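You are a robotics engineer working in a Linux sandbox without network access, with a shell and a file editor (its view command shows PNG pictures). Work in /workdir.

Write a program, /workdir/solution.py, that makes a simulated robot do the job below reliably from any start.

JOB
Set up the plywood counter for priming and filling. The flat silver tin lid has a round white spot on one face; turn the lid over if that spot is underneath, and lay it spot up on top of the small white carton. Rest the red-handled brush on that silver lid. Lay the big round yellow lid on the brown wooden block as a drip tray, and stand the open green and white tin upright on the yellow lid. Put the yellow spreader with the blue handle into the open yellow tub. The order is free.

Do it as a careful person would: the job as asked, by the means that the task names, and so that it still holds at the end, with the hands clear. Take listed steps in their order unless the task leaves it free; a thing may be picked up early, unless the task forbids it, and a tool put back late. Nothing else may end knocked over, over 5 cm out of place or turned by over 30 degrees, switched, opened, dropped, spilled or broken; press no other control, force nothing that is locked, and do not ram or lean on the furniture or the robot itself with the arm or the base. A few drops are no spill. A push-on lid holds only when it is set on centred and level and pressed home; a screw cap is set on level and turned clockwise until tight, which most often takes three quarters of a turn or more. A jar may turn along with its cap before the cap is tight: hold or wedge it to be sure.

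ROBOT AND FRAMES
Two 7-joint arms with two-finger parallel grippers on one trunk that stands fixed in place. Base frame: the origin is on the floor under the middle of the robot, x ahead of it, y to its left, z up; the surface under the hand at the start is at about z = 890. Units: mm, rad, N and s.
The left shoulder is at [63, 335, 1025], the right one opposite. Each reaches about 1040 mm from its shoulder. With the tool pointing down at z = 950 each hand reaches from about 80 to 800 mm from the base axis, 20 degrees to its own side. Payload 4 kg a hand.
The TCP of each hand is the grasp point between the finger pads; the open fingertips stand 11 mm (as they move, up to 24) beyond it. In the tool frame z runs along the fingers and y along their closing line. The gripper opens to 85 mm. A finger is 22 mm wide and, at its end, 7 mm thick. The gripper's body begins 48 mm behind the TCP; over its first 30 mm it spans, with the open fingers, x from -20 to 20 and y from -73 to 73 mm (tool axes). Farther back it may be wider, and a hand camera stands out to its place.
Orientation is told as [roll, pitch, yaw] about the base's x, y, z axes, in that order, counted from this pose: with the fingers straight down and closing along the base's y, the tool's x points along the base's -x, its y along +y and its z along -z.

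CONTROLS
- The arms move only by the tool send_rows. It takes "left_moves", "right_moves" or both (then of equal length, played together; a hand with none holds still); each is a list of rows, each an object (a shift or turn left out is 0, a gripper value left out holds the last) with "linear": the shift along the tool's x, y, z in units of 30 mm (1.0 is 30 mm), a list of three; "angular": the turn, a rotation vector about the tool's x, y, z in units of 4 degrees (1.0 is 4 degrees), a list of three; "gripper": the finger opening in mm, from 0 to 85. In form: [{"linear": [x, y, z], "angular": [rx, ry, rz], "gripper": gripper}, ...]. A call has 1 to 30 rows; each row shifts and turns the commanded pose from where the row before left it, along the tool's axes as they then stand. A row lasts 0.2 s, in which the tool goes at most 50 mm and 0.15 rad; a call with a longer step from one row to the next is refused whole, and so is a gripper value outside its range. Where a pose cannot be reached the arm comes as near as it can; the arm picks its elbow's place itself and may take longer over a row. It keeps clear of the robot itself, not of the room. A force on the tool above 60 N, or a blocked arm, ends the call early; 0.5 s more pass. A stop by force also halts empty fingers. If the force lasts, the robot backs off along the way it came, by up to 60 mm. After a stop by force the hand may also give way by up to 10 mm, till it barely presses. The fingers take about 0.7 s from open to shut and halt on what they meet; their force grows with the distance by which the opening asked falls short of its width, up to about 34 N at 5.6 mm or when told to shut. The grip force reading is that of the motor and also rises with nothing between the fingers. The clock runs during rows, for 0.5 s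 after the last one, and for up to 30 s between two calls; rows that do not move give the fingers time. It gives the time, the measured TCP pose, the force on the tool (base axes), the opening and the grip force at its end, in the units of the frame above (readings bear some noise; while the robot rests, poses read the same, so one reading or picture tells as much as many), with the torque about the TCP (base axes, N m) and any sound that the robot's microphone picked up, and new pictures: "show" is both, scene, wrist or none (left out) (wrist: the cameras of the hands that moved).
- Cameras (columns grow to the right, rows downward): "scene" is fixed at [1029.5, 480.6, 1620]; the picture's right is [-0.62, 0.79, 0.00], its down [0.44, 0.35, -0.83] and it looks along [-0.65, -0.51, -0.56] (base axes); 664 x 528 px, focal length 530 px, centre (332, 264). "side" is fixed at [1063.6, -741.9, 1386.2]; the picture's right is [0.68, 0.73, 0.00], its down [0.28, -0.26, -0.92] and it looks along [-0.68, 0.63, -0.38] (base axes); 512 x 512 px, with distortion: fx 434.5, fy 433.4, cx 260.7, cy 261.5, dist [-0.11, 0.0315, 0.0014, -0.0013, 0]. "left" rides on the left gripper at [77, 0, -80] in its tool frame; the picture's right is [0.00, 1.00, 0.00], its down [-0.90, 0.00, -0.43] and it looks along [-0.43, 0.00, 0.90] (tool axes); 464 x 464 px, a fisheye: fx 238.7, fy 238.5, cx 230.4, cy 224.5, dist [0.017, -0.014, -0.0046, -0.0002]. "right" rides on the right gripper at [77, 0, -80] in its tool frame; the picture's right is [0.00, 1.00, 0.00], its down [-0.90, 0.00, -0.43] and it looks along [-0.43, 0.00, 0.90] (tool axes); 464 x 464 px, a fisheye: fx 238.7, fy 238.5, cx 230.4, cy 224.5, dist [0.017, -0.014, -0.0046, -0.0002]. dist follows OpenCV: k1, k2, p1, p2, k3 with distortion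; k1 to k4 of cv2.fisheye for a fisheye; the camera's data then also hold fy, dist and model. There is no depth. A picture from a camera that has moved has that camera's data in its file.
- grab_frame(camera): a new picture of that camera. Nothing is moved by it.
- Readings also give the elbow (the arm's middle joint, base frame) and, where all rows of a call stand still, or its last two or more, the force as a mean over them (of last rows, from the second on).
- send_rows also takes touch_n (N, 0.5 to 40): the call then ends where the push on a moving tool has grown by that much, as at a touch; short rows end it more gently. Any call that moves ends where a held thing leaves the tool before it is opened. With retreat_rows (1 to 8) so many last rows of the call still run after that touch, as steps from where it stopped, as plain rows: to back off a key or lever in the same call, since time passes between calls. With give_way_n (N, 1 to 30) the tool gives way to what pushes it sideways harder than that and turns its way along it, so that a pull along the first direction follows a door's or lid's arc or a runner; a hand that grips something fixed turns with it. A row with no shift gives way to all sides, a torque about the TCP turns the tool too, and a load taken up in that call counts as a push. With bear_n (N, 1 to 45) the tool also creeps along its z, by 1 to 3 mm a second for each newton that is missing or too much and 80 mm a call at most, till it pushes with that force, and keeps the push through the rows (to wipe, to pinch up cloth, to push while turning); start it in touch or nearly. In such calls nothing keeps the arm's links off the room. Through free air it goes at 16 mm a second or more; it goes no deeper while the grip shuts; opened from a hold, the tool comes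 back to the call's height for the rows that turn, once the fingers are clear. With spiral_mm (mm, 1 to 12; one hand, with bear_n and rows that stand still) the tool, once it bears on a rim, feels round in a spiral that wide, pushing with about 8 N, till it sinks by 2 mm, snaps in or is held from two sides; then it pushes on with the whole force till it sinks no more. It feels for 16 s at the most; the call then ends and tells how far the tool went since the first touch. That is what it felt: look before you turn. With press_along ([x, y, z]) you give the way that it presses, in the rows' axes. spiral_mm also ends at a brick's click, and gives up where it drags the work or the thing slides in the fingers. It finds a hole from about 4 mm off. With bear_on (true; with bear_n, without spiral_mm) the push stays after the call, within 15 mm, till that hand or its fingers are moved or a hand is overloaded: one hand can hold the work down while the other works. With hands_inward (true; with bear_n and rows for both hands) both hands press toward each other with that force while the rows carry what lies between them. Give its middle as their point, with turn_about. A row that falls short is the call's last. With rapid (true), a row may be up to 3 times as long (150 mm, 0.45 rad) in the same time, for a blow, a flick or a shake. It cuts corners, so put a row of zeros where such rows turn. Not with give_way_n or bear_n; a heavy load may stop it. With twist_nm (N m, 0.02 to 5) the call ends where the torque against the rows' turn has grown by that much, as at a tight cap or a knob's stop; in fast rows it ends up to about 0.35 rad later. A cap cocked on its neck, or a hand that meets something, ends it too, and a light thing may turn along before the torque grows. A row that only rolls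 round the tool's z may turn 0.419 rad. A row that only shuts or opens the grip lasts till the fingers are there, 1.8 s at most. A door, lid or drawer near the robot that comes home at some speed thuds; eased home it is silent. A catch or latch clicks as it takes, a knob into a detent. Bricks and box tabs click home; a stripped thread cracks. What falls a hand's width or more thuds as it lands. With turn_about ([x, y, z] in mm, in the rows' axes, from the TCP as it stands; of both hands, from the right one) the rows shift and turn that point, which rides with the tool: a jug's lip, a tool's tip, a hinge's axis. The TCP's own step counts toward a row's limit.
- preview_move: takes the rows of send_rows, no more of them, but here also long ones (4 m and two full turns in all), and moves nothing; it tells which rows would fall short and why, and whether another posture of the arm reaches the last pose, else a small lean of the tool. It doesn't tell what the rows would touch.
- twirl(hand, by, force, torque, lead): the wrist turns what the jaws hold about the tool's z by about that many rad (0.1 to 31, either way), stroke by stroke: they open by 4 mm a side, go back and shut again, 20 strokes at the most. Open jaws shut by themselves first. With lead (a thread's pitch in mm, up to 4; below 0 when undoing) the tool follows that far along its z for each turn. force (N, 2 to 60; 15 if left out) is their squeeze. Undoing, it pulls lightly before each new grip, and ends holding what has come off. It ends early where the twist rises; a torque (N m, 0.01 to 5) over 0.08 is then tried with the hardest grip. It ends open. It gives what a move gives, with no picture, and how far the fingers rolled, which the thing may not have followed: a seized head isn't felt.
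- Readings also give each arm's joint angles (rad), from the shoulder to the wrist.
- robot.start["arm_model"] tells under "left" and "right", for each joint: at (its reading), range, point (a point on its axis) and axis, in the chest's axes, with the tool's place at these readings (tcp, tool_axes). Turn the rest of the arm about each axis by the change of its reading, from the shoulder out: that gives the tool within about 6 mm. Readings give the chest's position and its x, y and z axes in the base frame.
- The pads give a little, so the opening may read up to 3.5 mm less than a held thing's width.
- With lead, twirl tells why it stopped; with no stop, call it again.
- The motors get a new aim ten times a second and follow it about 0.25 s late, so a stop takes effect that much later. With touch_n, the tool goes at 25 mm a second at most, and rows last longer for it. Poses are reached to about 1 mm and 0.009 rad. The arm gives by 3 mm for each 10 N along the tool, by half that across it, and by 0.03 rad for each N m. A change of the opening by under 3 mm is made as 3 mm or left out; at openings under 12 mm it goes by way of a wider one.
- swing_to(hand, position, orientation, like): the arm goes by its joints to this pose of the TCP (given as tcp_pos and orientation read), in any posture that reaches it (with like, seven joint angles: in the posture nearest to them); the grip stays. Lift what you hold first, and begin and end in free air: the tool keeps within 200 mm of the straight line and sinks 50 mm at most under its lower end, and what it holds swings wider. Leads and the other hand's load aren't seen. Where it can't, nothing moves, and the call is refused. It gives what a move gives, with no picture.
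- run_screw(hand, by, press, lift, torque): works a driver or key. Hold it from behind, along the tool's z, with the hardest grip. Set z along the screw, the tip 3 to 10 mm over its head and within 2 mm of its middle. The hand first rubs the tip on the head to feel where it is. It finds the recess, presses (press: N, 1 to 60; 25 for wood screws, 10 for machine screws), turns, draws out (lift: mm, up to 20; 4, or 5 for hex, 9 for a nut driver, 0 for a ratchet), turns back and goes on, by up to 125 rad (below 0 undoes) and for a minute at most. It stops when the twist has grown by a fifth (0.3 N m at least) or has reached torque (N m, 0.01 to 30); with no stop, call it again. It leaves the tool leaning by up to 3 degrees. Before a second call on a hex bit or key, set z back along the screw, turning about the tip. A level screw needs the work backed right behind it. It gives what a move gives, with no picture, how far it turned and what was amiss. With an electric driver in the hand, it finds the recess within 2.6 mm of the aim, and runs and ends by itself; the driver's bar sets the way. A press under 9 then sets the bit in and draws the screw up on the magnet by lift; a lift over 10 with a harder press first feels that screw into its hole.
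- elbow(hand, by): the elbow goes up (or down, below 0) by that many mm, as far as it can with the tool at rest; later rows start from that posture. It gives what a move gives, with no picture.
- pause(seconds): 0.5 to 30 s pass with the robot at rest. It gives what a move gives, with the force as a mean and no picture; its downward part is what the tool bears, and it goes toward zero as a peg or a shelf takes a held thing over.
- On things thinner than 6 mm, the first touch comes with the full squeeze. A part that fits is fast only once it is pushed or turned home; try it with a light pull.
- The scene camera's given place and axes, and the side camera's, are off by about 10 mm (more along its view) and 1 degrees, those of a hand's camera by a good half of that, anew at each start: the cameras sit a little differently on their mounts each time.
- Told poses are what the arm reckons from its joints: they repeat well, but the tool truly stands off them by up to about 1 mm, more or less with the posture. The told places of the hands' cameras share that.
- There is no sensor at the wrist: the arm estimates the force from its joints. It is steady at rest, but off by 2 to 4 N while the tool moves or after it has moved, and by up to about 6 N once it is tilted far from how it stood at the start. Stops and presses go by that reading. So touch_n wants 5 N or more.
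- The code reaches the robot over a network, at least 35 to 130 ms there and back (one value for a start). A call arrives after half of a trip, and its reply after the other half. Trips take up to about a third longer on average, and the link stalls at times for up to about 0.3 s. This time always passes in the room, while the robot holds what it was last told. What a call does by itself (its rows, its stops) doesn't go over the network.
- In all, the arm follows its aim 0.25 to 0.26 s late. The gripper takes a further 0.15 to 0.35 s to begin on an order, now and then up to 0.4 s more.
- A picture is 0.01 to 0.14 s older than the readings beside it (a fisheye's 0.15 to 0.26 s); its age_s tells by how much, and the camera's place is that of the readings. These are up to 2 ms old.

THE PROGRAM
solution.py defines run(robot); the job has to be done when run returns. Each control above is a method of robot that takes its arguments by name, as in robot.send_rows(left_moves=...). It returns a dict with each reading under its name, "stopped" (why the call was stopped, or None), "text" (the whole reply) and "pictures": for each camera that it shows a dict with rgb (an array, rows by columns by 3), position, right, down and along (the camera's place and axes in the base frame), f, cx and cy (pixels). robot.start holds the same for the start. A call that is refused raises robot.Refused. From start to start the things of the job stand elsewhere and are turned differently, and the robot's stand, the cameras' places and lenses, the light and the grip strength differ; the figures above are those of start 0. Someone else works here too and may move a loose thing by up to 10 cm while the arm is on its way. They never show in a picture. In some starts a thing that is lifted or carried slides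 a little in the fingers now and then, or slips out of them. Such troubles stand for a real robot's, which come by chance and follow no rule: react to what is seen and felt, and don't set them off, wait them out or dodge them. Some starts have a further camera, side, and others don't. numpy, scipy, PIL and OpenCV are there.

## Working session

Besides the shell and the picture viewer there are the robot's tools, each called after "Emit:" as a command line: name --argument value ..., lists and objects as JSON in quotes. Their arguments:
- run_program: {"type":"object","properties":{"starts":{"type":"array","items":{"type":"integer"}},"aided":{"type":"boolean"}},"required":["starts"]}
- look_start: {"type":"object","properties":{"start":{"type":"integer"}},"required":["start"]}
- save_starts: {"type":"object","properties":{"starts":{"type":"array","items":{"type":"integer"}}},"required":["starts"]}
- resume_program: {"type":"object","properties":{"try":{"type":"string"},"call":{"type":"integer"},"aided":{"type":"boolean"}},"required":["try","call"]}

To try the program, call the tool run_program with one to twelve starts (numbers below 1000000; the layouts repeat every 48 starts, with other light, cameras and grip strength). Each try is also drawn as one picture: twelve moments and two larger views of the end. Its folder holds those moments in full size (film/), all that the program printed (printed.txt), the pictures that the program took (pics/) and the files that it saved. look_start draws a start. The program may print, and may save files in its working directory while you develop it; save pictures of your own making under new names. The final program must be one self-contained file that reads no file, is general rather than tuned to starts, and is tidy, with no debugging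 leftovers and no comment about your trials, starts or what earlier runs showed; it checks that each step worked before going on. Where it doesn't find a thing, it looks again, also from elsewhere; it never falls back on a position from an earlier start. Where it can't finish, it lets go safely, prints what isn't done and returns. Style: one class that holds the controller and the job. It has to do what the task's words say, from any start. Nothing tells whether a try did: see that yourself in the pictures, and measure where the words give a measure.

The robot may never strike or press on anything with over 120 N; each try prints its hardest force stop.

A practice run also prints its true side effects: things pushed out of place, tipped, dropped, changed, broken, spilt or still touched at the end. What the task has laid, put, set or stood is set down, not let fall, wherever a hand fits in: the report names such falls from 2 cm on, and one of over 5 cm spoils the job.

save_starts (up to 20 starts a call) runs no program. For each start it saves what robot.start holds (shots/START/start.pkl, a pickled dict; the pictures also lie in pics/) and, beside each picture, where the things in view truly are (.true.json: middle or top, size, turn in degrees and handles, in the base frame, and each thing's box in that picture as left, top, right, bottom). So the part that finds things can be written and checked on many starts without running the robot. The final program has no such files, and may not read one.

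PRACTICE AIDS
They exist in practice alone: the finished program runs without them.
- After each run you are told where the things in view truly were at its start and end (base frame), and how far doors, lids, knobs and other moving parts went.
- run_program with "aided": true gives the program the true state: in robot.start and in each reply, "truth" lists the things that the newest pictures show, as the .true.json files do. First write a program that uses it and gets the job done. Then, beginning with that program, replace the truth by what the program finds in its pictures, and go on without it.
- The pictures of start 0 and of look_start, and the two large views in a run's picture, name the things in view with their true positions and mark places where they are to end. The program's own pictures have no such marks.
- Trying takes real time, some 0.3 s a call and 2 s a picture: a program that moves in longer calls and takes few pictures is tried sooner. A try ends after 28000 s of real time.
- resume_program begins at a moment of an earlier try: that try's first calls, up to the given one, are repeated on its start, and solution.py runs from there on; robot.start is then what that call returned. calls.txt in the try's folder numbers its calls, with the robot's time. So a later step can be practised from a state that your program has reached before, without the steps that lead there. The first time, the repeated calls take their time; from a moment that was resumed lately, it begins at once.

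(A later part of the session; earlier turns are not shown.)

```bash
cd /workdir && cat src/head.py src/motion.py
```

```text
"""Sets up the counter for priming and filling.

The hand cameras find the things. Both lids are too wide for the jaws, so each is slid
over an edge of the counter and taken by its faces. The tin is carried by its wall, the
brush by its ferrule and the spreader by its handle. Every step is looked at again before the next.
Units are mm, N and, for headings, dips and rolls, degrees. A pose is a 4 x 4 matrix.
"""
from types import SimpleNamespace

import cv2
import numpy as np
from scipy import ndimage
from scipy.sparse.csgraph import dijkstra
from scipy.spatial.transform import Rotation

HANDS = ("left", "right")
TOP = 890.0
DEPTH = 900.0
UP = np.array([0.0, 0.0, 1.0])
TOOL_AT_ZERO = np.diag([-1.0, 1.0, -1.0])
WRIST = 309.0

# Half length, half width and height. A thing's pose is at the middle of its underside.
SIZE = {
    "tub": (91.0, 91.0, 178.0),
    "block": (100.0, 80.0, 27.0),
    "yellow lid": (97.0, 97.0, 21.0),
    "tin": (52.0, 52.0, 70.0),
    "carton": (47.5, 47.5, 110.0),
    "silver lid": (56.0, 56.0, 9.0),
    "spreader": (82.5, 32.0, 16.0),
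    "brush": (102.5, 19.0, 14.0),
}
ROUND = ("silver lid", "yellow lid", "tin", "tub")
LIDS = ("silver lid", "yellow lid")
GOAL = {"yellow lid": "block", "tin": "yellow lid", "spreader": "tub",
        "silver lid": "carton", "brush": "silver lid"}
# Where along its length a tool is gripped, and how wide each thing is in the jaws.
GRIP_AT = {"spreader": -62.0, "brush": 39.0}
WIDTH = {"silver lid": 9.0, "yellow lid": 21.0, "tin": 6.0, "brush": 38.0, "spreader": 24.0}
# The openings with which the jaws take a thing and leave it, and how deep they bite a lid.
GAPE = {"silver lid": 52.0, "yellow lid": 70.0, "tin": 42.0, "brush": 68.0, "spreader": 60.0}
RELEASE = {"silver lid": 35.0, "yellow lid": 47.0, "tin": 22.0, "brush": 54.0, "spreader": 40.0}
BITE = 22.0
# The slope by which the yellow lid may droop from the jaws.
SAG = 0.2
# Jaws that shut to less than this hold nothing.
EMPTY = 1.5
# Places of the left hand (mirrored for the right) from which it looks: position, heading,
# dip and roll. It waits at the last of them.
LOOKOUTS = [((350, 170, 1260), 0, 90, 0), ((480, 200, 1240), -90, 72, 180),
            ((620, 230, 1240), 0, 68, 180), ((330, 400, 1240), -50, 60, 180)]
# How far a fit may move a thing: three shifts and three turns.
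LEVEL = (30, 30, 0.02, 0.01, 0.01, 20)
LOOSE = (30, 30, 20, 15, 15, 20)

# Log ratios of red to green and of green to blue, against those of the bare counter.
COLOURS = {"pale": (-0.02, -0.01), "brown": (0.15, 0.26), "yellow": (0.19, 0.85),
           "red": (0.55, 0.02), "blue": (-0.4, -0.5), "green": (-0.25, 0.05)}
# The convex parts of each thing, in the order of the search: colours and shape. A round
# shape is a lower and an upper radius. A flat one is x and half width at each of its ends.
# The last two numbers are the heights of the underside and the top.
PARTS = {
    "tub": [("yellow", (80, 91, 0, 178))],
    "yellow lid": [("yellow", (97, 97, 0, 21))],
    "block": [("brown", (-100, 80, 100, 80, 0, 27))],
    "tin": [("grey green dark", (52, 52, 0, 70)), ("grey", (52, 52, 69, 70))],
    "carton": [("grey blue dark", (-47.5, 47.5, 47.5, 47.5, 0, 110))],
    "silver lid": [("grey", (56, 56, 0, 9))],
    "spreader": [("blue", (-82.5, 12, 8, 12, 2, 14)), ("yellow", (8, 12, 82.5, 32, 7, 9))],
    "brush": [("red", (-102.5, 10.5, 26, 10.5, 2, 11)), ("brown", (57, 19, 102.5, 19, 3, 11))],
    "counter": [("wood", (0, 440, DEPTH, 440, 0, 0))],
}


class CounterJob:
    """The controller of both arms and the job that they do."""

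    def __init__(self, robot):
        self.robot = robot
        self.now = robot.start
        self.random = np.random.default_rng(0)
        self.arms = {hand: self.read_arm(hand) for hand in HANDS}
        self.held = {hand: None for hand in HANDS}
        self.rest = {hand: (self.joints(hand), self.tool(hand)) for hand in HANDS}
        self.things = {}
        self.missing = set()
        self.handled = set()
        self.fallen = set()
        self.spot_up = False
        self.clutter = []
        self.counter = None
        self.mounts = {camera: np.eye(4) for camera in robot.start["pictures"]}
        self.white = {}
        self.views = []

    # ---------------------------------------------------------------- geometry

    @staticmethod
    def towards(heading):
        angle = np.radians(heading)
        return np.stack([np.cos(angle), np.sin(angle), np.zeros_like(angle)], -1)

    @staticmethod
    def bearing(vector):
        return float(np.degrees(np.arctan2(vector[1], vector[0])))

    @staticmethod
    def pose(position, axes=np.eye(3)):
        result = np.eye(4)
        result[:3, :3], result[:3, 3] = axes, position
        return result

    @staticmethod
    def turn(axis, degrees):
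        cos, sin = np.cos(np.radians(degrees)), np.sin(np.radians(degrees))
        first, second = {"x": (1, 2), "y": (2, 0), "z": (0, 1)}[axis]
        result = np.eye(3)
        result[first, first] = result[second, second] = cos
        result[first, second], result[second, first] = -sin, sin
        return result

    def flat(self, position, heading=0.0):
        return self.pose(position, self.turn("z", heading))

    def aim(self, heading, dip, roll):
        """Tool axes. The camera is below the tool at roll 0 and above it at roll 180."""
        return self.turn("z", heading) @ self.turn("y", 90 + dip) @ self.turn("z", roll)

    def shifted(self, pose, shift):
        return self.pose(pose[:3, 3] + shift, pose[:3, :3])

    @staticmethod
    def apply(pose, points):
        return points @ np.swapaxes(pose[..., :3, :3], -1, -2) + pose[..., None, :3, 3]

    @staticmethod
    def between(first, last, shares):
        """Poses on the straight way from first to last; the shares run along axis -3."""
        shares = np.asarray(shares)[:, None]
        delta = np.swapaxes(first[..., :3, :3], -1, -2) @ last[..., :3, :3]
        spin = Rotation.from_matrix(delta.reshape(-1, 3, 3)).as_rotvec()[:, None] * shares
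        result = np.repeat(first[..., None, :, :], len(shares), -3)
        result[..., :3, :3] @= Rotation.from_rotvec(spin.reshape(-1, 3)).as_matrix().reshape(
            result[..., :3, :3].shape)
        result[..., :3, 3] += shares * (last - first)[..., None, :3, 3]
        return result

    def ring(self, radius, height, count):
        return radius * self.towards(np.arange(count) * 360.0 / count) + height * UP

    def at(self, name):
        return self.things[name][:3, 3]

    def heading(self, name):
        return self.bearing(self.things[name][:3, 0])

    def top_of(self, name):
        return self.at(name) + SIZE[name][2] * self.things[name][:3, 2]

    def tilt(self, name):
        return np.degrees(np.arccos(min(1, abs(self.things[name][2, 2]))))

    def rests_on(self, name, base, within):
        """Whether a thing lies on the top of another, within this distance of its middle."""
        if name not in self.things or base not in self.things:
            return False
        offset = self.at(name) - self.top_of(base)
        return np.hypot(*offset[:2]) < within and abs(offset[2]) < 14

    def covered(self, name):
        """Whether the thing that belongs on this one has been put there."""
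        return any(self.rests_on(other, name, SIZE[name][0]) for other in GOAL if GOAL[other] == name)

    # -------------------------------------------------------------- kinematics

    def read_arm(self, hand):
        model = self.now["arm_model"][hand]
        chest = self.pose(self.now["chest position"], np.array(self.now["chest axes"]).T)
        points = self.apply(chest, np.array(model["point"] + [model["tcp"]]))
        axes = np.array(model["axis"]) @ chest[:3, :3].T
        axes /= np.linalg.norm(axes, axis=1, keepdims=True)
        cross = np.array([np.cross(np.eye(3), axis) for axis in axes])
        tool = Rotation.from_matrix(chest[:3, :3] @ np.array(model["tool_axes"]).T).as_matrix()
        low, high = np.array(model["range"]).T
        return SimpleNamespace(at=np.array(model["at"]), low=low, high=high, points=points,
                               axes=axes, cross=cross, cross2=cross @ cross, tool=tool)

    def forward(self, hand, joints):
        """Tool poses, joint points and joint axes for a batch of postures."""
        arm = self.arms[hand]
        change = (np.atleast_2d(joints) - arm.at)[..., None, None]
        turns = np.eye(3) + np.sin(change) * arm.cross + (1 - np.cos(change)) * arm.cross2
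        frame = np.tile(np.eye(3), (len(change), 1, 1))
        points, axes = [np.tile(arm.points[0], (len(change), 1))], []
        for joint, link in enumerate(np.diff(arm.points, axis=0)):
            axes.append(frame @ arm.axes[joint])
            frame = frame @ turns[:, joint]
            points.append(points[-1] + frame @ link)
        tools = np.tile(np.eye(4), (len(change), 1, 1))
        tools[:, :3, :3], tools[:, :3, 3] = frame @ arm.tool, points[-1]
        return tools, np.stack(points[:-1], 1), np.stack(axes, 1)

    def inverse(self, hand, targets, joints, rounds=5):
        """The postures near the given ones that reach the targets, and which of them do."""
        arm = self.arms[hand]
        for _ in range(rounds):
            tools, points, axes = self.forward(hand, joints)
            delta = targets[:, :3, :3] @ np.swapaxes(tools[:, :3, :3], 1, 2)
            error = np.hstack([(targets - tools)[:, :3, 3] / 300,
                               Rotation.from_matrix(delta).as_rotvec()])
            lever = np.cross(axes, tools[:, None, :3, 3] - points) / 300
            columns = np.concatenate([lever, axes], 2)
            square = np.swapaxes(columns, 1, 2) @ columns + 0.002 * np.eye(6)
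            step = (columns @ np.linalg.solve(square, error[..., None]))[..., 0]
            step *= np.minimum(1, 0.6 / (np.abs(step).max(1, keepdims=True) + 1e-9))
            joints = np.clip(joints + step, arm.low + 0.08, arm.high - 0.08)
        return joints, np.linalg.norm(error, axis=1) < 0.006

    def all_postures(self, hand, targets):
        """Rough postures for each target: the elbow all round, shoulder and wrist both ways."""
        tool, points, axes = (part[0] for part in self.forward(hand, np.zeros(7)))
        straight = np.column_stack([np.cross(axes[3], UP), axes[3], UP])
        signs = np.sign([axis @ straight[:, 2 - n % 2] for n, axis in enumerate(axes)])
        upper, fore = np.linalg.norm(points[[3, 5]] - points[[1, 3]], axis=1)
        line = targets[:, :3, 3] - WRIST * targets[:, :3, 2] - points[1]
        length = np.linalg.norm(line, axis=1)[:, None, None]
        line = line[:, None] / length
        level = np.cross(UP, line) / np.linalg.norm(line[..., :2], axis=-1, keepdims=True)
        swivel = self.towards(np.arange(-135, 136, 9.0))
        hinge = swivel[:, :1] * level + swivel[:, 1:2] * np.cross(line, level)
        lift = np.arccos(np.clip((upper ** 2 + length ** 2 - fore ** 2) / (2 * upper * length), -1, 1))
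        limb = np.cos(lift) * line + np.sin(lift) * np.cross(line, hinge)
        lower = (length * line - upper * limb) / fore
        frames = [np.stack([np.cross(hinge, z), hinge, z], -1) for z in (limb, lower)]
        bend = np.arccos(np.clip((limb * lower).sum(-1, keepdims=True), -1, 1))
        hand_frame = targets[:, None, :3, :3] @ tool[:3, :3].T @ straight

        def both_ways(axes):
            angles = np.stack([np.arctan2(axes[..., 1, 2], axes[..., 0, 2]),
                               np.arccos(np.clip(axes[..., 2, 2], -1, 1)),
                               np.arctan2(axes[..., 2, 1], -axes[..., 2, 0])], -1)
            return angles, angles * (1, -1, 1) - np.copysign((np.pi, 0, np.pi), angles)

        return signs * np.concatenate(
            [np.concatenate([shoulder, bend, wrist], -1)
             for shoulder in both_ways(straight.T @ frames[0])
             for wrist in both_ways(np.swapaxes(frames[1], -1, -2) @ hand_frame)], 1)

    def joints(self, hand):
        return np.array(self.now[hand + "_joint angles"])

    def width(self, hand):
        return self.now[hand + "_width"]

    def tool(self, hand):
        axes = Rotation.from_euler("xyz", self.now[hand + "_orientation"]).as_matrix()
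        return self.pose(self.now[hand + "_tcp_pos"], axes @ TOOL_AT_ZERO)

    @staticmethod
    def other(hand):
        return HANDS[1 - HANDS.index(hand)]

    # --------------------------------------------------------------- clearance

    @staticmethod
    def tip(width):
        """How far the fingertips stand beyond the TCP at this opening."""
        return np.sqrt(57 ** 2 - (width / 2 - 7) ** 2) - 33.4

    def on_corner(self, point, axes, width):
        """The tool pose that puts the lowest part of the fingertips on this point."""
        across = np.clip(-6 * axes[2, :2], -1, 1) * [11, width / 2 + 7]
        return self.pose(point - axes @ [*across, self.tip(width)], axes)

    def hand_balls(self, width):
        """Balls (x, y, z, radius) in the tool frame that fill the hand and its cameras."""
        half, tip = width / 2, self.tip(width)
        link = np.array([7, half + 18, tip - 50, 11])
        knuckle = np.array([7, 52 + 0.09 * width, -68 - 0.2 * width, 11])
        quarter = [(7.5, half + 3.5, tip - 3.5, 3.5), link, (link + knuckle) / 2, knuckle,
                   *[(4.5, half + 6.5, tip - back, 6.5) for back in (12, 24, 35)]]
        balls = [np.multiply(ball, (x, y, 1, 1))
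                 for ball in quarter for x in (1, -1) for y in (1, -1)]
        balls += [(0, y, z, 20) for y in (-22, 22) for z in (-68, -90)]
        balls += [(0, 0, -118, 38), (0, 0, -150, 39), (0, 0, -190, 42), (0, 0, -230, 43),
                  (0, 0, -270, 50), (0, 0, -WRIST, 55), (-45, 0, -92, 16), (-45, 0, -113, 16),
                  (78, 0, -100, 24), (55, -25, -163, 26), (55, 25, -163, 26)]
        return np.array(balls, float)

    def thing_balls(self, name):
        length, breadth, height = SIZE[name]
        if name == "tin":
            radius = 12.0
            points = np.vstack([self.ring(length - radius, z, 10) for z in (12, 35, 58)])
        elif name in LIDS:
            radius = height / 2
            points = np.vstack([self.ring(share * (length - radius), radius, count)
                                for share, count in ((1, 24), (0.55, 10), (0, 1))])
            if name == "yellow lid":
                points = np.vstack([points, points[:24] - SAG * (points[:24, :1] + length) * UP])
        else:
            radius = height / 2
            points = [(x, 0, radius) for x in np.linspace(-1, 1, 11) * (length - radius)]
            points += [(length - radius, y * (breadth - radius), radius) for y in (-1, 1)]
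        return np.column_stack([points, np.full(len(points), radius)])

    def load_balls(self, width, load):
        """The balls of the hand, followed by those of what it holds."""
        if load is None:
            return self.hand_balls(width)
        balls = self.thing_balls(load.name)
< truncated lines 313-365 >
...):
        """From each point to the nearest solid; below zero inside one."""
        result = np.full(points.shape[:-1], 1e4)
        for inward, half, circle in solids:
            local = np.abs(points @ inward[:3, :3].T + inward[:3, 3])
            if circle is not None:
                local[..., 0] = np.abs(np.hypot(local[..., 0], local[..., 1]) - circle)
                local[..., 1] = 0
            local -= half
            outside = np.sqrt((np.maximum(local, 0) ** 2).sum(-1))
            result = np.minimum(result, outside + np.minimum(local.max(-1), 0))
        return result

    def inside(self, points):
        """How far the points lie within the counter's near and left edges."""
        local = (points - self.counter.frame[:3, 3]) @ self.counter.frame[:3, :3]
        return np.minimum(local[..., 0], -local[..., 1])

    def hand_gap(self, tools, balls, solids):
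        points = self.apply(tools, balls[:, :3])
        return (self.distance(points, solids) - balls[:, 3]).min(-1)

    def arm_gap(self, hand, joints, balls, solids):
        """The room left between the arm's links and the solids, and all of it and the robot."""
        tools, points, _ = self.forward(hand, joints)
        links, radii = self.link_balls(points)
        coarse = np.vstack([[(0, 0, -10, 42), (0, 45, -60, 36), (0, -45, -60, 36)],
                            balls[balls[:, 3] > 21], balls[len(self.hand_balls(0)):][::2]])
        ends = self.apply(tools, coarse[:, :3])
        every = np.concatenate([links[:, 2:], ends], 1)
        sizes = np.concatenate([radii[2:], coarse[:, 3]])
        others = self.arm_balls(self.other(hand), *self.rest[self.other(hand)])
        others = others[(others[:, 3] > 10) | (np.arange(len(others)) % 4 == 0)]
        apart = np.sqrt(np.maximum(
            (every ** 2).sum(-1)[..., None] + (others[:, :3] ** 2).sum(-1)
            - 2 * every @ others[:, :3].T, 0))
        own = np.linalg.norm(ends[:, :, None] - links[:, None, :4], axis=-1)
        return np.min([(self.distance(links[:, 1:7], solids) - radii[1:7]).min(1) - 10,
                       (self.distance(every, self.body_solids()) - sizes).min(1),
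                       (apart - sizes[:, None] - others[:, 3]).min((1, 2)) - 25,
                       (own - coarse[:, 3, None] - radii[:4]).min((1, 2))], 0)

    # ---------------------------------------------------------------- planning

    def choose(self, hand, options, width, touch=(), carry_from=None):
        """Of options (cost, poses, note), the best that the arm can follow, with its first
        posture. Only the fingers may come into the things that touch names. With a load, the
        arm keeps close to the posture that it carries it from."""
        if not options:
            return None
        keys = np.array([option[1] for option in options])
        legs = [self.between(keys[:, n], keys[:, n + 1], (1 / 3, 2 / 3, 1))
                for n in range(keys.shape[1] - 1)]
        paths = np.concatenate([keys[:, :1]] + legs, 1)
        wrists = paths[..., :3, 3] - WRIST * paths[..., :3, 2]
        reach = np.linalg.norm(wrists - self.arms[hand].points[1], axis=-1)
        usable = np.flatnonzero((reach.min(1) > 265) & (reach.max(1) < 728))
        balls = self.hand_balls(width)
        body = balls[:, 3] > 10
        gaps = np.minimum(self.hand_gap(paths[usable], balls[body], self.solids()),
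                          self.hand_gap(paths[usable], balls[~body], self.solids(touch))).min(1)
        costs = np.array([options[n][0] for n in usable]) + np.clip(23 - gaps, 0, None) / 10
        costs += np.clip(reach.max(1)[usable] - 690, 0, None) / 30
        order = [n for n in np.argsort(costs) if gaps[n] > 3 and np.isfinite(costs[n])]
        best = None
        for start in range(0, min(len(order), 300), 15):
            batch = order[start:start + 15]
            if best and best.cost < costs[batch[0]] + 1.5:
                break
            postures, strain = self.postures(hand, paths[usable[batch]], balls, carry_from)
            total = strain + costs[batch]
            winner = int(np.argmin(total))
            if np.isfinite(total[winner]) and (best is None or total[winner] < best.cost):
                _, poses, note = options[usable[batch[winner]]]
                best = SimpleNamespace(hand=hand, cost=total[winner], joints=postures[winner],
                                       poses=poses, width=width, note=note)
        return best

    def strain(self, hand, joints, balls, solids):
        """How awkward each posture is, by joints near their stops, an arm turned backwards and
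        tight gaps; endless where it is at a stop or touches something."""
        arm = self.arms[hand]
        slack = np.minimum(joints - arm.low, arm.high - joints).min(1)
        result, free = np.full(len(joints), np.inf), slack > 0.13
        if free.any():
            gap = self.arm_gap(hand, joints[free], balls, solids)
            result[free] = np.where(gap > 15, np.clip(60 - gap, 0, None) / 25, np.inf)
        return (result + 6 * np.clip(0.5 - slack, 0, None)
                + 3 * np.clip(np.abs(joints[:, 0]) - 2, 0, None))

    def postures(self, hand, paths, balls, carry_from, tries=8):
        """For each path the posture to begin it in, and how awkward the arm gets on it."""
        present, toll = (self.joints(hand), 0.3) if carry_from is None else (carry_from, 0.9)
        solids = self.solids()
        rough = [self.all_postures(hand, paths[:, step]) for step in (0, paths.shape[1] // 2)]
        rating = np.max([self.strain(hand, joints.reshape(-1, 7), balls, solids)
                         for joints in rough], 0).reshape(len(paths), -1)
        rating = np.minimum(rating, 50) + toll * np.linalg.norm(rough[0] - present, axis=2)
        rating += 0.5 * self.random.random(rating.shape)
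        seeds = np.take_along_axis(rough[0], np.argsort(rating)[:, :tries, None], 1)
        seeds[:, -1] = present
        paths = np.repeat(paths, tries, 0)
        first, valid = self.inverse(hand, paths[:, 0], seeds.reshape(-1, 7), 10)
        worst, joints = np.where(valid, 0, np.inf), first.copy()
        for step in range(paths.shape[1]):
            alive = np.flatnonzero(np.isfinite(worst))
            if len(alive):
                joints[alive], valid = self.inverse(hand, paths[alive, step], joints[alive])
                strain = self.strain(hand, joints[alive], balls, solids)
                worst[alive] = np.maximum(worst[alive], np.where(valid, strain, np.inf))
        worst = (worst + toll * np.linalg.norm(first - present, axis=1)).reshape(-1, tries)
        pick = np.arange(len(worst)), worst.argmin(1)
        return first.reshape(-1, tries, 7)[pick], worst[pick]

    def route(self, hand, goal, margin, wary):
        """A clear way in joint space, as a list of legs. The tin stays upright. On a wary way
        any load stays low over the counter, and away from its edges and the open vessels."""
        arm, start, load = self.arms[hand], self.joints(hand), self.held[hand]
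        balls, solids = self.load_balls(self.width(hand), load), self.solids()
        ends = np.array([start, goal])
        first_tool, last_tool = self.forward(hand, ends)[0]

        def room(joints):
            tools = self.forward(hand, joints)[0]
            gaps = [self.hand_gap(tools, balls, solids), self.arm_gap(hand, joints, balls, solids)]
            if load and wary:
                middle = (tools @ load.hold)[:, :3, 3]
                height = max((tool @ load.hold)[2, 3] for tool in (first_tool, last_tool))
                gaps += [self.inside(middle) / 2.5, (height + 250 - middle[:, 2]) / 5]
                gaps += [np.hypot(*(middle - self.at(name))[:, :2].T) - SIZE[name][0]
                         for name in ("tub", "tin")
                         if name in self.things and name not in (load.name, GOAL[load.name])]
            return np.array(gaps)

        spare = room(ends) - 2

        def leg(first, last):
            """The postures from first towards last as far as they are clear, and if all are."""
            count = int(np.abs(last - first).max() / 0.05) + 2
            joints, valid = np.linspace(first, last, count), np.ones(count, bool)
            if load and load.name == "tin":
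                tools = self.forward(hand, joints)[0]
                tilted = tools[:, :3, :3] @ first_tool[2, :3]
                spin = np.cross(tilted, UP)
                spin *= (np.arccos(np.clip(tilted[:, 2], -1, 1))
                         / (np.linalg.norm(spin, axis=1) + 1e-9))[:, None]
                tools[:, :3, :3] = Rotation.from_rotvec(spin).as_matrix() @ tools[:, :3, :3]
                joints, valid = self.inverse(hand, tools, joints)
                valid[1:] &= np.abs(np.diff(joints, axis=0)).max(1) < 0.15
            away = np.abs(joints[:, None] - ends).max(2)
            valid &= (room(joints) > np.minimum((spare[:, None] + 30 * away).min(2), margin)).all(0)
            valid[0] = True
            return (joints, True) if valid.all() else (joints[:np.argmin(valid)], False)

        legs = self.connect(start, goal, leg, arm.low + 0.15, arm.high - 0.15)
        if legs is None:
            return None
        for _ in range(50 if len(legs) > 1 else 0):
            points = [(n, k) for n, part in enumerate(legs) for k in range(len(part))]
            (a, i), (b, k) = (points[n] for n in np.sort(self.random.choice(len(points), 2)))
            if a < b:
                cut, clear = leg(legs[a][i], legs[b][k])
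                if clear:
                    legs[a:b + 1] = [part for part in (legs[a][:i + 1], cut, legs[b][k:])
                                     if len(part) > 1]
        return legs

    def connect(self, start, goal, leg, low, high):
        """Grows a tree of legs from each end until the two meet."""
        direct, clear = leg(start, goal)
        if clear:
            return [direct]
        trees = [[(start, None, None)], [(goal, None, None)]]

        def grow(tree, target):
            nearest = int(np.argmin([np.abs(node[0] - target).sum() for node in tree]))
            part, whole = leg(tree[nearest][0], target)
            if len(part) > 2 or whole:
                tree.append((part[-1], nearest, part))
                return True, whole
            return False, False

        def branch(tree):
            node, parts = tree[-1], []
            while node[1] is not None:
                parts.append(node[2])
                node = tree[node[1]]
            return parts

        for count in range(1000):
            ours, theirs = trees[count % 2], trees[1 - count % 2]
            centre = start + self.random.random() * (goal - start)
            if count % 4 > 1:
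                centre = ours[self.random.integers(len(ours))][0]
            target = np.clip(centre + self.random.normal(0, min(1.2, 0.3 + count / 200), 7),
                             low, high)
            if grow(ours, target)[0] and grow(theirs, ours[-1][0])[1]:
                return branch(trees[0])[::-1] + [part[::-1] for part in branch(trees[1])]
        return None

    # ------------------------------------------------------------------ moving

    def command(self, control, **arguments):
        """Calls a control of the robot and keeps its readings. False if stopped or refused."""
        try:
            reply = getattr(self.robot, control)(**arguments)
        except self.robot.Refused:
            return False
        self.now = {**self.now, **reply}
        return not reply["stopped"]

    def swing(self, hand, joints):
        tool = self.forward(hand, joints)[0][0]
        axes = tool[:3, :3] @ TOOL_AT_ZERO
        yaw = np.arctan2(axes[1, 0], axes[0, 0])
        rest = self.turn("z", -np.degrees(yaw)) @ axes
        angles = [np.arctan2(-rest[1, 2], rest[1, 1]), np.arctan2(-rest[2, 0], rest[0, 0]), yaw]
        return self.command("swing_to", hand=hand, position=tool[:3, 3].tolist(),
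                            orientation=np.array(angles).tolist(), like=joints.tolist())

    def waypoints(self, hand, leg):
        """As few postures of a leg as keep the swings between them on it."""
        result, first = [], 0
        places = self.forward(hand, leg)[0][:, :3, 3]
        while first < len(leg) - 1:
            last = first + 1
            while last + 1 < len(leg):
                part = slice(first, last + 2)
                count = last + 2 - first
                bent = np.abs(leg[part] - np.linspace(leg[first], leg[last + 1], count)).max()
                bow = places[part] - np.linspace(places[first], places[last + 1], count)
                if bent > 0.025 or np.abs(bow).max() > 40:
                    break
                last += 1
            result.append(leg[last])
            first = last
        return result

    def travel(self, plan):
        """Takes the arm through free air to where a plan begins."""
        hand = plan.hand
        for _ in range(3):
            if np.abs(self.joints(hand) - plan.joints).max() < 0.06:
                return self.move(hand, plan.poses[:1])
            legs = (self.route(hand, plan.joints, 35, True) or self.route(hand, plan.joints, 14, True)
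                    or self.route(hand, plan.joints, 14, False))
            if legs is None:
                return False
            if all(self.swing(hand, joints) and self.still_holds(hand)
                   for leg in legs for joints in self.waypoints(hand, leg)):
                return self.move(hand, plan.poses[:1]) if self.miss(hand, plan.poses[0]) > 8 else True
            if not self.still_holds(hand):
                return False
        return False

    def miss(self, hand, pose):
        return np.linalg.norm(self.tool(hand)[:3, 3] - pose[:3, 3])

    def move(self, hand, poses, step=25.0, **manner):
        """Moves the tool in straight lines through the poses. False if it didn't get there."""
        rows, last = [], self.tool(hand)
        for pose in poses:
            angle = Rotation.from_matrix(last[:3, :3].T @ pose[:3, :3]).magnitude()
            count = int(max(np.linalg.norm(pose[:3, 3] - last[:3, 3]), 300 * angle) / step) + 1
            for following in self.between(last, pose, np.arange(1, count + 1) / count):
                delta = np.linalg.inv(last) @ following
                spin = Rotation.from_matrix(delta[:3, :3]).as_rotvec(degrees=True)
                rows.append({"linear": (delta[:3, 3] / 30).tolist(), "angular": (spin / 4).tolist()})
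                last = following
        return all(self.command("send_rows", **{hand + "_moves": rows[n:n + 30]}, **manner)
                   for n in range(0, len(rows), 30)) and self.miss(hand, last) < 10

    def jaws(self, hand, opening):
        if opening == 0 or abs(self.width(hand) - opening) > 3:
            self.command("send_rows", **{hand + "_moves": [{"gripper": float(opening)}]})

    def still_holds(self, hand):
        return self.held[hand] is None or self.width(hand) > EMPTY
```

```bash
cd /workdir && sed -n 130,200p src/motion.py
```

```text
            points = [(x, 0, radius) for x in np.linspace(-1, 1, 11) * (length - radius)]
            points += [(length - radius, y * (breadth - radius), radius) for y in (-1, 1)]
        return np.column_stack([points, np.full(len(points), radius)])

    def load_balls(self, width, load):
        """The balls of the hand, followed by those of what it holds."""
        if load is None:
            return self.hand_balls(width)
        balls = self.thing_balls(load.name)
        balls[:, :3] = self.apply(load.hold, balls[:, :3])
        return np.vstack([self.hand_balls(width), balls])

    @staticmethod
    def link_balls(points):
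        shares = np.array([0.25, 0.5, 0.75, 1.0])[:, None]
        upper = points[:, 1:2] + shares * (points[:, 3:4] - points[:, 1:2])
        fore = points[:, 3:4] + shares * (points[:, 5:6] - points[:, 3:4])
        return np.concatenate([upper, fore], 1), np.array([52, 50, 55, 66, 52, 46, 50, 55.0])

    def arm_balls(self, hand, joints, tool):
        """Where the whole arm is in this posture, in the base frame."""
        links, radii = self.link_balls(self.forward(hand, joints)[1])
        balls = self.hand_balls(self.width(hand))
        balls[:, :3] = self.apply(tool, balls[:, :3])
        return np.vstack([np.column_stack([links[0], radii]), balls])

    def solid(self, pose, size, circle=None):
        """A box, or with circle a disc or a tube of that middle radius, standing on the pose."""
        middle = self.shifted(pose, pose[:3, 2] * size[2] / 2)
        return np.linalg.inv(middle), np.array([size[0], size[1], size[2] / 2]), circle

    def thing_solid(self, name):
        length, breadth, height = SIZE[name]
        if name in ("tub", "tin"):
            wall = 5 if name == "tub" else 3
            return self.solid(self.things[name], (wall, wall, height), length + 1 - wall)
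        return self.solid(self.things[name], SIZE[name], 0 if name in ROUND else None)

    def solids(self, skip=()):
        """The counter, the worktop and wall on its right, and all that stands on it."""
        gone = {load.name for load in self.held.values() if load} | set(skip)
        result = [self.thing_solid(name) for name in self.things if name not in gone]
        if self.counter is None:
            return result + [self.solid(self.flat((1170, 0, 0)), (1000, 900, TOP + 200))]
        frame, span = self.counter.frame, self.counter.span
        if "counter" not in gone:
            result.append(self.solid(frame @ self.flat((1000, -1000, -900)), (1000, 1000, 900)))
        for start, height in ((span, 45), (span + 170, 250), (span + 330, 2000)):
            side = frame @ self.flat((0, -start - 1000, -900))
            result.append(self.solid(side, (3000, 1000, 900 + height)))
        return result + self.clutter

    def body_solids(self):
        """The robot's plate, mast, head and arm feet, and a fence that no arm crosses behind."""
        feet = [self.solid(self.flat((*arm.points[0, :2], 700)), (50, 50, 380), 0)
                for arm in self.arms.values()]
        return [self.solid(self.flat((32, 0, 0)), (135, 465, 745)),
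                self.solid(self.flat((-60, 0, 700)), (42, 42, 800), 0),
                self.solid(self.flat((-560, 0, 0)), (500, 5, 2000)),
                self.solid(self.flat((-30, 0, 1460)), (100, 130, 160))] + feet

    def distance(self, points, solids):
        """From each point to the nearest solid; below zero inside one."""
        result = np.full(points.shape[:-1], 1e4)
        for inward, half, circle in solids:
            local = np.abs(points @ inward[:3, :3].T + inward[:3, 3])
            if circle is not None:
                local[..., 0] = np.abs(np.hypot(local[..., 0], local[..., 1]) - circle)
                local[..., 1] = 0
            local -= half
            outside = np.sqrt((np.maximum(local, 0) ** 2).sum(-1))
```

```bash
cd /workdir && cat src/job.py
```

```text
    # ------------------------------------------------------- plans for the job

    def grips(self, name):
        """The ways to hold a thing: a cost and the tool's pose in the thing's frame."""
        radius, _, height = SIZE[name]
        width = WIDTH[name]
        if name in LIDS:
            position = (BITE - radius - self.tip(width), 0, height / 2 + 1)
            return [(0, self.pose(position, self.aim(0, 0, roll))) for roll in (90, 270)]
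        result = []
        for dip in (35, 45, 58, 70, 80, 90, 100, 110, 122, 135, 145):
            for roll in (0, 180):
                axes = self.aim(0, dip, roll)
                if name == "tin":
                    lean = abs(axes[0, 2])
                    wall = np.array([0, radius - 2.5 - 2 * lean, height - max(9, 19 - 20 * lean)])
                    result.append((((dip - 90) / 35) ** 2, self.pose(wall - 4 * axes[:, 2], axes)))
                else:
                    result.append((((dip - 90) / 55) ** 2,
                                   self.on_corner(np.array([GRIP_AT[name], 0, -0.5]), axes, width)))
        return result

    def pick_paths(self, name, pose, grip):
        """Costs and paths that come down to this grip on a thing at this pose, and lift it."""
        pivot = self.flat((GRIP_AT.get(name, 0), 0, 0))
        for turn in range(0, 360, 20) if name == "tin" else (0, -15, 15, -30, 30):
            tool = pose @ pivot @ self.flat((0, 0, 0), turn) @ np.linalg.inv(pivot) @ grip
            above = self.shifted(tool, 45 * UP)
            yield 0 if name == "tin" else (turn / 17) ** 2, [above, tool, above]

    def scoop_paths(self, name, pose, grip):
        """The same for a lid's overhanging rim. A tool that dips pinches the rim askew and
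        raises it until the lid lies along the pads."""
        radius, _, height = SIZE[name]
        for heading in range(0, 360, 10):
            bitten = pose[:3, 3] - (radius - BITE) * self.towards(heading)
            if bitten[2] < TOP + 60 and self.inside(bitten) > -5:
                continue
            far = self.flat(pose[:3, 3] + radius * self.towards(heading), heading)
            for dip in (0, 20, 32, 45):
                axes = self.turn("y", dip)
                tool = self.pose((0, 0, 0), axes) @ self.flat((radius, 0, 0)) @ grip
                askew = axes[:, 2] * ((BITE * axes[0, 2] + height) / axes[0, 0] - height) / 2
                arc = [far @ self.shifted(tool, (1 - share) ** 2 * askew
                                          + self.turn("y", share * dip) @ (-2 * radius, 0, 0))
                       for share in (0, 0.33, 0.67, 1)]
                yield (dip / 27) ** 2, [self.shifted(arc[0], -40 * arc[0][:3, 2]), *arc,
                                 self.shifted(arc[-1], 30 * UP)]

    def plan_pick(self, hand, name, places):
        """The best grip at one of the numbered places (cost, pose), counting the way on from there."""
        grips, paths = self.grips(name), self.scoop_paths if name in LIDS else self.pick_paths
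        options = [(cost + toll + extra, path, SimpleNamespace(kind=kind, place=index))
                   for kind, (cost, grip) in enumerate(grips)
                   for index, (toll, place) in places.items() for extra, path in paths(name, place, grip)]
        below = [other for other in self.things if self.top_of(other)[2] < self.at(name)[2] + 5]
        touch = [name] if name in LIDS else [name, "counter", *below]
        onward = {}
        while True:
            plan = self.choose(hand, [(cost + onward.get(note.kind, 0), path, note)
                                      for cost, path, note in options], GAPE[name], touch)
            if plan is None:
                return None
            plan.hold = np.linalg.inv(grips[plan.note.kind][1])
            if name == "silver lid" and not self.spot_up:
                plan.hold = plan.hold @ self.pose(SIZE[name][2] * UP, self.turn("x", 180))
            if plan.note.kind in onward:
                return plan
            ending = self.plan_place(hand, name, plan.hold, plan.joints)
            onward[plan.note.kind] = max(ending.cost - 3, 0) if ending else np.inf
            if onward[plan.note.kind] < 0.7:
                return plan

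    def goal_poses(self, name):
        """Costs and poses at which a thing is where the job wants it."""
        length, _, height = SIZE[name]
        base = GOAL[name]
        centre = self.at(base).copy()
        if name == "tin":
            centre[:2] += 0.4 * (self.at("block") - centre)[:2]
        for heading in range(0, 360, 15):
            frame = self.flat(centre, heading)
            if name == "spreader":
                for slope, ahead in ((35, 63), (42, 58), (48, 56), (55, 42), (55, 28)):
                    axes = self.turn("y", slope)
                    yield ((slope - 35) / 7,
                           frame @ self.pose((ahead, 0, 7) - axes @ (length, 0, height / 2), axes))
            else:
                middle = 8 if name == "brush" else 0
                for back in (0, 12, 24) if name == "tin" else (0,):
                    yield back / 8, frame @ self.flat((-middle - back, 0, SIZE[base][2]))

    def free_poses(self, name):
        """Costs and poses at which a thing can lie free on the counter within easy reach."""
        points = self.grid(TOP, 40.0).reshape(-1, 3)
        points = points[self.on_counter(points, SIZE[name][0] + 20)]
        gaps = self.distance(points + 5 * UP, self.solids([name, "counter"])) - SIZE[name][0]
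        costs = np.linalg.norm(points[:, :2] - (430, self.at(GOAL[name])[1] / 3), axis=1) / 100
        costs += np.clip(40 - gaps, 0, None) / 20 + 100 * (gaps < 0)
        for index in np.argsort(costs)[:8]:
            for heading in range(0, 360, 30) if gaps[index] > 0 else ():
                yield costs[index] + self.random.random(), self.flat(points[index], heading)

    def lid_paths(self, name, target, hold):
        """The far rim is set down first; the near one then slides off the sloping finger."""
        radius, opening = SIZE[name][0], RELEASE[name]
        grip = np.linalg.inv(hold)
        frame = self.flat(target[:3, 3], self.bearing(target[:3, :3] @ grip[:3, 2]))
        level = np.linalg.inv(frame) @ target @ grip
        least = np.degrees(np.arcsin(((opening - WIDTH[name]) / 2 + 8) / (2 * radius - BITE)))
        for slope in (least, least + 7, least + 14):
            down = (frame @ self.pose((radius, 0, 2), self.turn("y", slope))
                    @ self.flat((-radius, 0, 0)) @ level)
            for toll, dips in ((0, (38, 48)), (2.5, (max(28, slope + 10),) * 2)):
                under, out = (frame @ self.on_corner(np.array([bite - radius, 0, 2.5]),
                                                     self.turn("y", dip) @ level[:3, :3], opening)
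                              for bite, dip in zip((BITE - 5, -25), dips))
                yield (toll + (slope - least) / 7, [self.shifted(down, (15 + 0.37 * radius) * UP),
                                                    down, under, out, self.shifted(out, 70 * UP)])

    def tub_paths(self, target, hold):
        """The blade goes in first. A steeper way in takes less reach."""
        blade = self.flat((SIZE["spreader"][0], 0, 0))
        inward = (self.at("tub") - (target @ blade)[:3, 3]) * (0.6, 0.6, 0)
        down = target @ np.linalg.inv(hold)
        for steeper in (0, 18, 36):
            entry = self.shifted(target @ blade @ self.pose((0, 0, 0), self.turn("y", steeper)),
                                 inward + 200 * UP) @ np.linalg.inv(hold @ blade)
            yield steeper / 30, [entry, down, *self.between(down, entry, (0.33, 0.67, 1))]

    def plan_place(self, hand, name, hold, joints, aside=False):
        """The best way to set a thing down at its goal or, failing that, on the counter."""
        aside = aside or not self.done(GOAL[name])
        options, base = [], "counter" if aside else GOAL[name]
        for cost, target in self.free_poses(name) if aside else self.goal_poses(name):
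            down = target @ np.linalg.inv(hold)
            above = self.shifted(down, 40 * UP)
            paths = (self.lid_paths(name, target, hold) if name in LIDS else
                     self.tub_paths(target, hold) if base == "tub" else [(0, [above, down, above])])
            options += [(cost + extra + 10 * aside, path, SimpleNamespace(place=target, aside=aside))
                        for extra, path in paths]
        touch = [name] if base == "tub" else [name, base]
        plan = self.choose(hand, options, RELEASE[name], touch, joints)
        return plan if plan or aside else self.plan_place(hand, name, hold, joints, True)

    def slide_map(self, name):
        """Places for a lid, the present one first, and the costs of the free legs between them."""
        radius, inset = SIZE[name][0], 0.4 * SIZE[name][0]
        solids, cells = self.solids([name, "counter"]), self.grid(TOP + 4)
        room = self.distance(cells, solids) - radius
        steps = inset + np.arange(0, 800, 35.0)
        nodes = self.apply(self.counter.frame, np.array(
            [(x, -y, 0) for x in steps for y in steps if max(x, y) > radius]))
        nodes = np.vstack([self.at(name), nodes[self.distance(nodes + 4 * UP, solids) > radius + 3]])
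        lengths = np.linalg.norm(nodes[:, None] - nodes, axis=2)
        first, last = np.nonzero((lengths > 0) & (lengths < 330))
        ways = (np.linspace(nodes[first], nodes[last], 30) - cells[0, 0])[..., :2]
        gaps = ndimage.map_coordinates(room, ways.T / 4, order=1, mode="nearest")
        tolls = 1 + (np.clip(20 - gaps, 0, None) ** 2).mean(1) / 30
        costs = np.zeros_like(lengths)
        costs[first, last] = ((0.7 + tolls * lengths[first, last] / 300)
                              * (gaps.min(1) > np.minimum(gaps[:, 0] - 1.5, 2)))
        return nodes, costs

    def plan_slide(self, hand, name, legs):
        """The best way to press on a thing with shut fingers and slide it along one of the legs."""
        tips = [(((90 - dip) / 35) ** 2, self.on_corner(5 * UP, self.aim(heading, dip, 180), 0))
                for dip in (90, 75, 62, 50, 40) for heading in range(0, 360, 15)]
        options = []
        for cost, end in legs:
            way = (end - self.at(name)) * (1, 1, 0)
            wide = name in LIDS and self.inside(end) > 60 and self.tilt(name) < 5
            for lead in (0, 30) if wide else (0,):
                points = (np.linspace(self.top_of(name), end + SIZE[name][2] * UP, 4)
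                          + lead * way / np.linalg.norm(way))
                path = [points[0] + 45 * UP, *points, points[-1] + 45 * UP]
                options += [(cost + lead / 30 + extra, [self.shifted(tip, point) for point in path], end)
                            for extra, tip in tips]
        return self.choose(hand, options, 0, [name])

    def slide_towards(self, name, nodes, costs, targets):
        """A plan for the next leg to the nearest target: the best leg, else any that gains."""
        rest = dijkstra(costs.T, indices=targets, min_only=True)
        ends = np.flatnonzero((costs[0] > 0) & (rest < rest[0] - 0.05))
        ends = ends[np.argsort((costs[0] + rest)[ends])]
        short = ends[np.linalg.norm(nodes[ends] - nodes[0], axis=1) < 100]
        for group in (ends[:1], [*ends[1:30:5], *short[:6]]):
            legs = [(costs[0, end] + rest[end] - rest[0], nodes[end]) for end in group]
            plan = self.either_hand(self.plan_slide, name, legs)
            if plan:
                return plan
        return None

    def slide_free(self, name, reach):
        """A plan for the next leg to some free place within this distance of the robot."""
        nodes, costs = self.slide_map(name)
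        free = ((self.distance(nodes + 4 * UP, self.solids([name, "counter"])) > SIZE[name][0] + 15)
                & (np.hypot(*nodes[:, :2].T) < reach) & self.on_counter(nodes, SIZE[name][0]))
        return self.slide_towards(name, nodes, costs, np.flatnonzero(free)) if free.any() else None

    def either_hand(self, planner, *arguments):
        """The better of the two hands' plans."""
        plans = [planner(hand, *arguments) for hand in HANDS]
        return min(filter(None, plans), key=lambda plan: plan.cost, default=None)

    def leans_on(self, name):
        """Whether the silver lid lies with its rim up on this thing."""
        return ("silver lid" in self.things and self.tilt("silver lid") > 5 and self.distance(
            self.at("silver lid"), [self.thing_solid(name)]) < SIZE["silver lid"][0] + 3)

    def next_step(self, name):
        """What to do next to bring a thing to its goal: an action, what it acts on, its plan."""
        for hand in HANDS:
            if self.held[hand]:
                return self.place, name, self.plan_place(hand, name, self.held[hand].hold, self.joints(hand))
        raised = self.at(name)[2] > TOP + 60
        if raised or name not in LIDS:
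            plan = self.either_hand(self.plan_pick, name, {0: (0, self.things[name])})
            if plan or raised or name == "tin":
                return self.pick, name, plan
            return self.slide, name, self.slide_free(name, 650)
        if name == "yellow lid" and (self.leans_on(name) or self.leans_on(GOAL[name])):
            return self.slide, "silver lid", self.slide_free("silver lid", 950)
        nodes, costs = self.slide_map(name)
        totals = dijkstra(costs, indices=0)
        at_edge = np.flatnonzero(np.isfinite(totals) & (self.inside(nodes) < 0.65 * SIZE[name][0]))
        places = {node: (totals[node] + 2 * (node > 0), self.flat(nodes[node])) for node in at_edge
                  if node or self.tilt(name) < 5}
        plan = self.either_hand(self.plan_pick, name, places)
        if plan is None or plan.note.place == 0:
            return self.pick, name, plan
        return self.slide, name, self.slide_towards(name, nodes, costs, [plan.note.place])

    # ------------------------------------------------------------ doing the job

    def slide(self, name, plan):
        hand, (above, start, *_, clear) = plan.hand, plan.poses
        way = (plan.note - self.at(name)) * (1, 1, 0)
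        touched = (self.move(hand, [above, self.shifted(start, 6 * UP)])
                   and not self.move(hand, [self.shifted(start, -25 * UP)], step=3, touch_n=6))
        tool = self.tool(hand)
        if touched:
            self.move(hand, [self.shifted(tool, way * (1 + 2 / np.linalg.norm(way)))],
                      step=3 if self.tilt(name) > 5 else 10, bear_n=6, press_along=(-tool[2, :3]).tolist())
            middle = self.at(name) + (self.tool(hand) - tool)[:3, 3]
            self.things[name] = self.flat((*middle[:2], TOP), self.heading(name))
        self.move(hand, [self.pose((*self.tool(hand)[:2, 3], clear[2, 3]), clear[:3, :3])])
        return touched

    def reach_gently(self, hand, start, end):
        """Goes straight from start to end, by touch on the last 45 mm. Returns what is left."""
        share = max(0, 1 - 45 / np.linalg.norm((end - start)[:3, 3]))
        if self.move(hand, [start, *self.between(start, end, [share])], step=15):
            for push in (6, 8, 8):
                if self.miss(hand, end) > 4:
                    self.move(hand, [end], step=3, touch_n=push)
        return self.miss(hand, end)

    def pick(self, name, plan):
        hand, (start, grip, *arc, lifted) = plan.hand, plan.poses
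        if self.reach_gently(hand, start, grip) < 12:
            self.jaws(hand, 0)
            self.handled.add(name)
            if self.move(hand, arc, step=6) and -5 < self.width(hand) - WIDTH[name] < 8:
                width = self.width(hand)
                self.move(hand, [lifted], step=10)
                if self.width(hand) > np.clip(width - 2, EMPTY, 6.2) and self.miss(hand, lifted) < 10:
                    self.held[hand] = SimpleNamespace(name=name, hold=plan.hold)
                    return True
            if self.width(hand) > EMPTY:
                self.move(hand, [grip], step=3, touch_n=6)
            self.jaws(hand, plan.width)
        self.move(hand, [start], step=10)
        return False

    def place(self, name, plan):
        hand, (above, down, *leaving) = plan.hand, plan.poses
        early = 12 if name in LIDS else 35
        if self.reach_gently(hand, above, down) > early or not self.still_holds(hand):
            self.move(hand, [above], step=10)
            return False
        self.jaws(hand, plan.width)
        self.held[hand], self.things[name] = None, plan.note.place
        self.fallen.discard(name)
        return self.move(hand, leaving, step=8)

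    def go_to(self, plan):
        """Gets the other arm out of the way, and this one to where its plan begins."""
        self.park(self.other(plan.hand))
        if not self.held[plan.hand]:
            self.jaws(plan.hand, plan.width)
        return self.travel(plan)

    def let_go(self, hand):
        """Sets down what the hand still holds, on a free place or else straight below."""
        load = self.held[hand]
        if self.still_holds(hand):
            plan = self.plan_place(hand, load.name, load.hold, self.joints(hand), aside=True)
            if plan and self.go_to(plan):
                self.place(load.name, plan)
        if self.held[hand]:
            tool = self.tool(hand)
            if self.still_holds(hand):
                self.move(hand, [self.shifted(tool, (TOP - tool[2, 3]) * UP)], step=5, touch_n=6)
            self.jaws(hand, RELEASE[load.name])
            self.move(hand, [self.shifted(self.tool(hand), -50 * tool[:3, 2])], step=10)
            self.held[hand] = None
            self.things.pop(load.name)
            self.fallen.add(load.name)

    def still_there(self, names, hand):
        """Looks, and tells whether these things are still found and the hand has kept its load."""
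        return not set(names) & set(self.look()) and self.still_holds(hand)

    def amend(self, plan, anchor, things, hold):
        """Lets a plan follow small changes of the thing it goes to, and of the load, since they
        stood as given. False if anything has moved too far for that."""
        load = self.held[plan.hand]
        slip = hold @ np.linalg.inv(load.hold) if load else np.eye(4)
        if anchor in GRIP_AT:
            change = self.things[anchor] @ np.linalg.inv(things[anchor])
        else:
            change = self.pose(self.at(anchor) - things[anchor][:3, 3])
        poses = [change @ pose @ slip for pose in plan.poses]
        shifts = [self.at(name) - pose[:3, 3] for name, pose in things.items()
                  if not load or name != load.name]
        if (np.linalg.norm(shifts, axis=1).max() > 15
                or np.abs(np.subtract(poses, plan.poses) * (200, 200, 200, 1)).max() > 15):
            return False
        plan.poses = poses
        return True

    def bring(self, name):
        """Step by step: plans, goes to where the step begins, looks, acts and looks again."""
        picks = 0
        for _ in range(14):
            action, subject, plan = self.next_step(name)
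            picks += action == self.pick
            if plan is None or picks > 4:
                break
            load, needed = self.held[plan.hand], (subject, GOAL[name])
            before = dict(self.things), load and load.hold
            if not (self.go_to(plan) and self.still_there(needed, plan.hand)):
                break
            if not self.amend(plan, GOAL[name] if load else subject, *before):
                continue
            if not action(subject, plan):
                break
            if action != self.pick and not self.still_there(needed, plan.hand):
                break
            if action == self.place and not (plan.note.aside and self.ready(name)):
                return self.done(name)
        for hand in HANDS:
            if self.held[hand]:
                self.let_go(hand)
        return False

    def done(self, name):
        """Whether a thing is in its place. One that has only fallen there is set down anew."""
        if name not in GOAL:
            return True
        if name == "spreader":
            return (name in self.things and "tub" in self.things
                    and np.hypot(*(self.at(name) - self.at("tub"))[:2]) < SIZE["tub"][0] - 15)
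        return (self.rests_on(name, GOAL[name], 50 if name == "yellow lid" else 35)
                and self.tilt(name) < 12 and (name in LIDS or name not in self.fallen)
                and (name != "silver lid" or self.spot_up))

    def ready(self, name):
        """Whether a thing is to be moved now: to its goal, or off a base that is out of place."""
        base = GOAL[name]
        if name not in self.things or base not in self.things or self.covered(name):
            return False
        return not self.done(name) if self.done(base) else self.covered(base)

    def work(self):
        attempts = dict.fromkeys(GOAL, 0)
        while True:
            self.search()
            worked = None
            while worked is not False:
                waiting = [name for name in GOAL if self.ready(name) and attempts[name] < 9]
                if not waiting:
                    break
                name = min(waiting, key=attempts.get)
                attempts[name] += 1
                worked = self.bring(name)
            if worked is None:
                break
        for name, base in GOAL.items():
            missing = [thing for thing in (name, base) if thing not in self.things]
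            if not self.done(name):
                print(f"Not done: the {name} is not in its place at the {base}."
                      + "".join(f" The {thing} was not found on the counter." for thing in missing))


def run(robot):
    CounterJob(robot).work()
```

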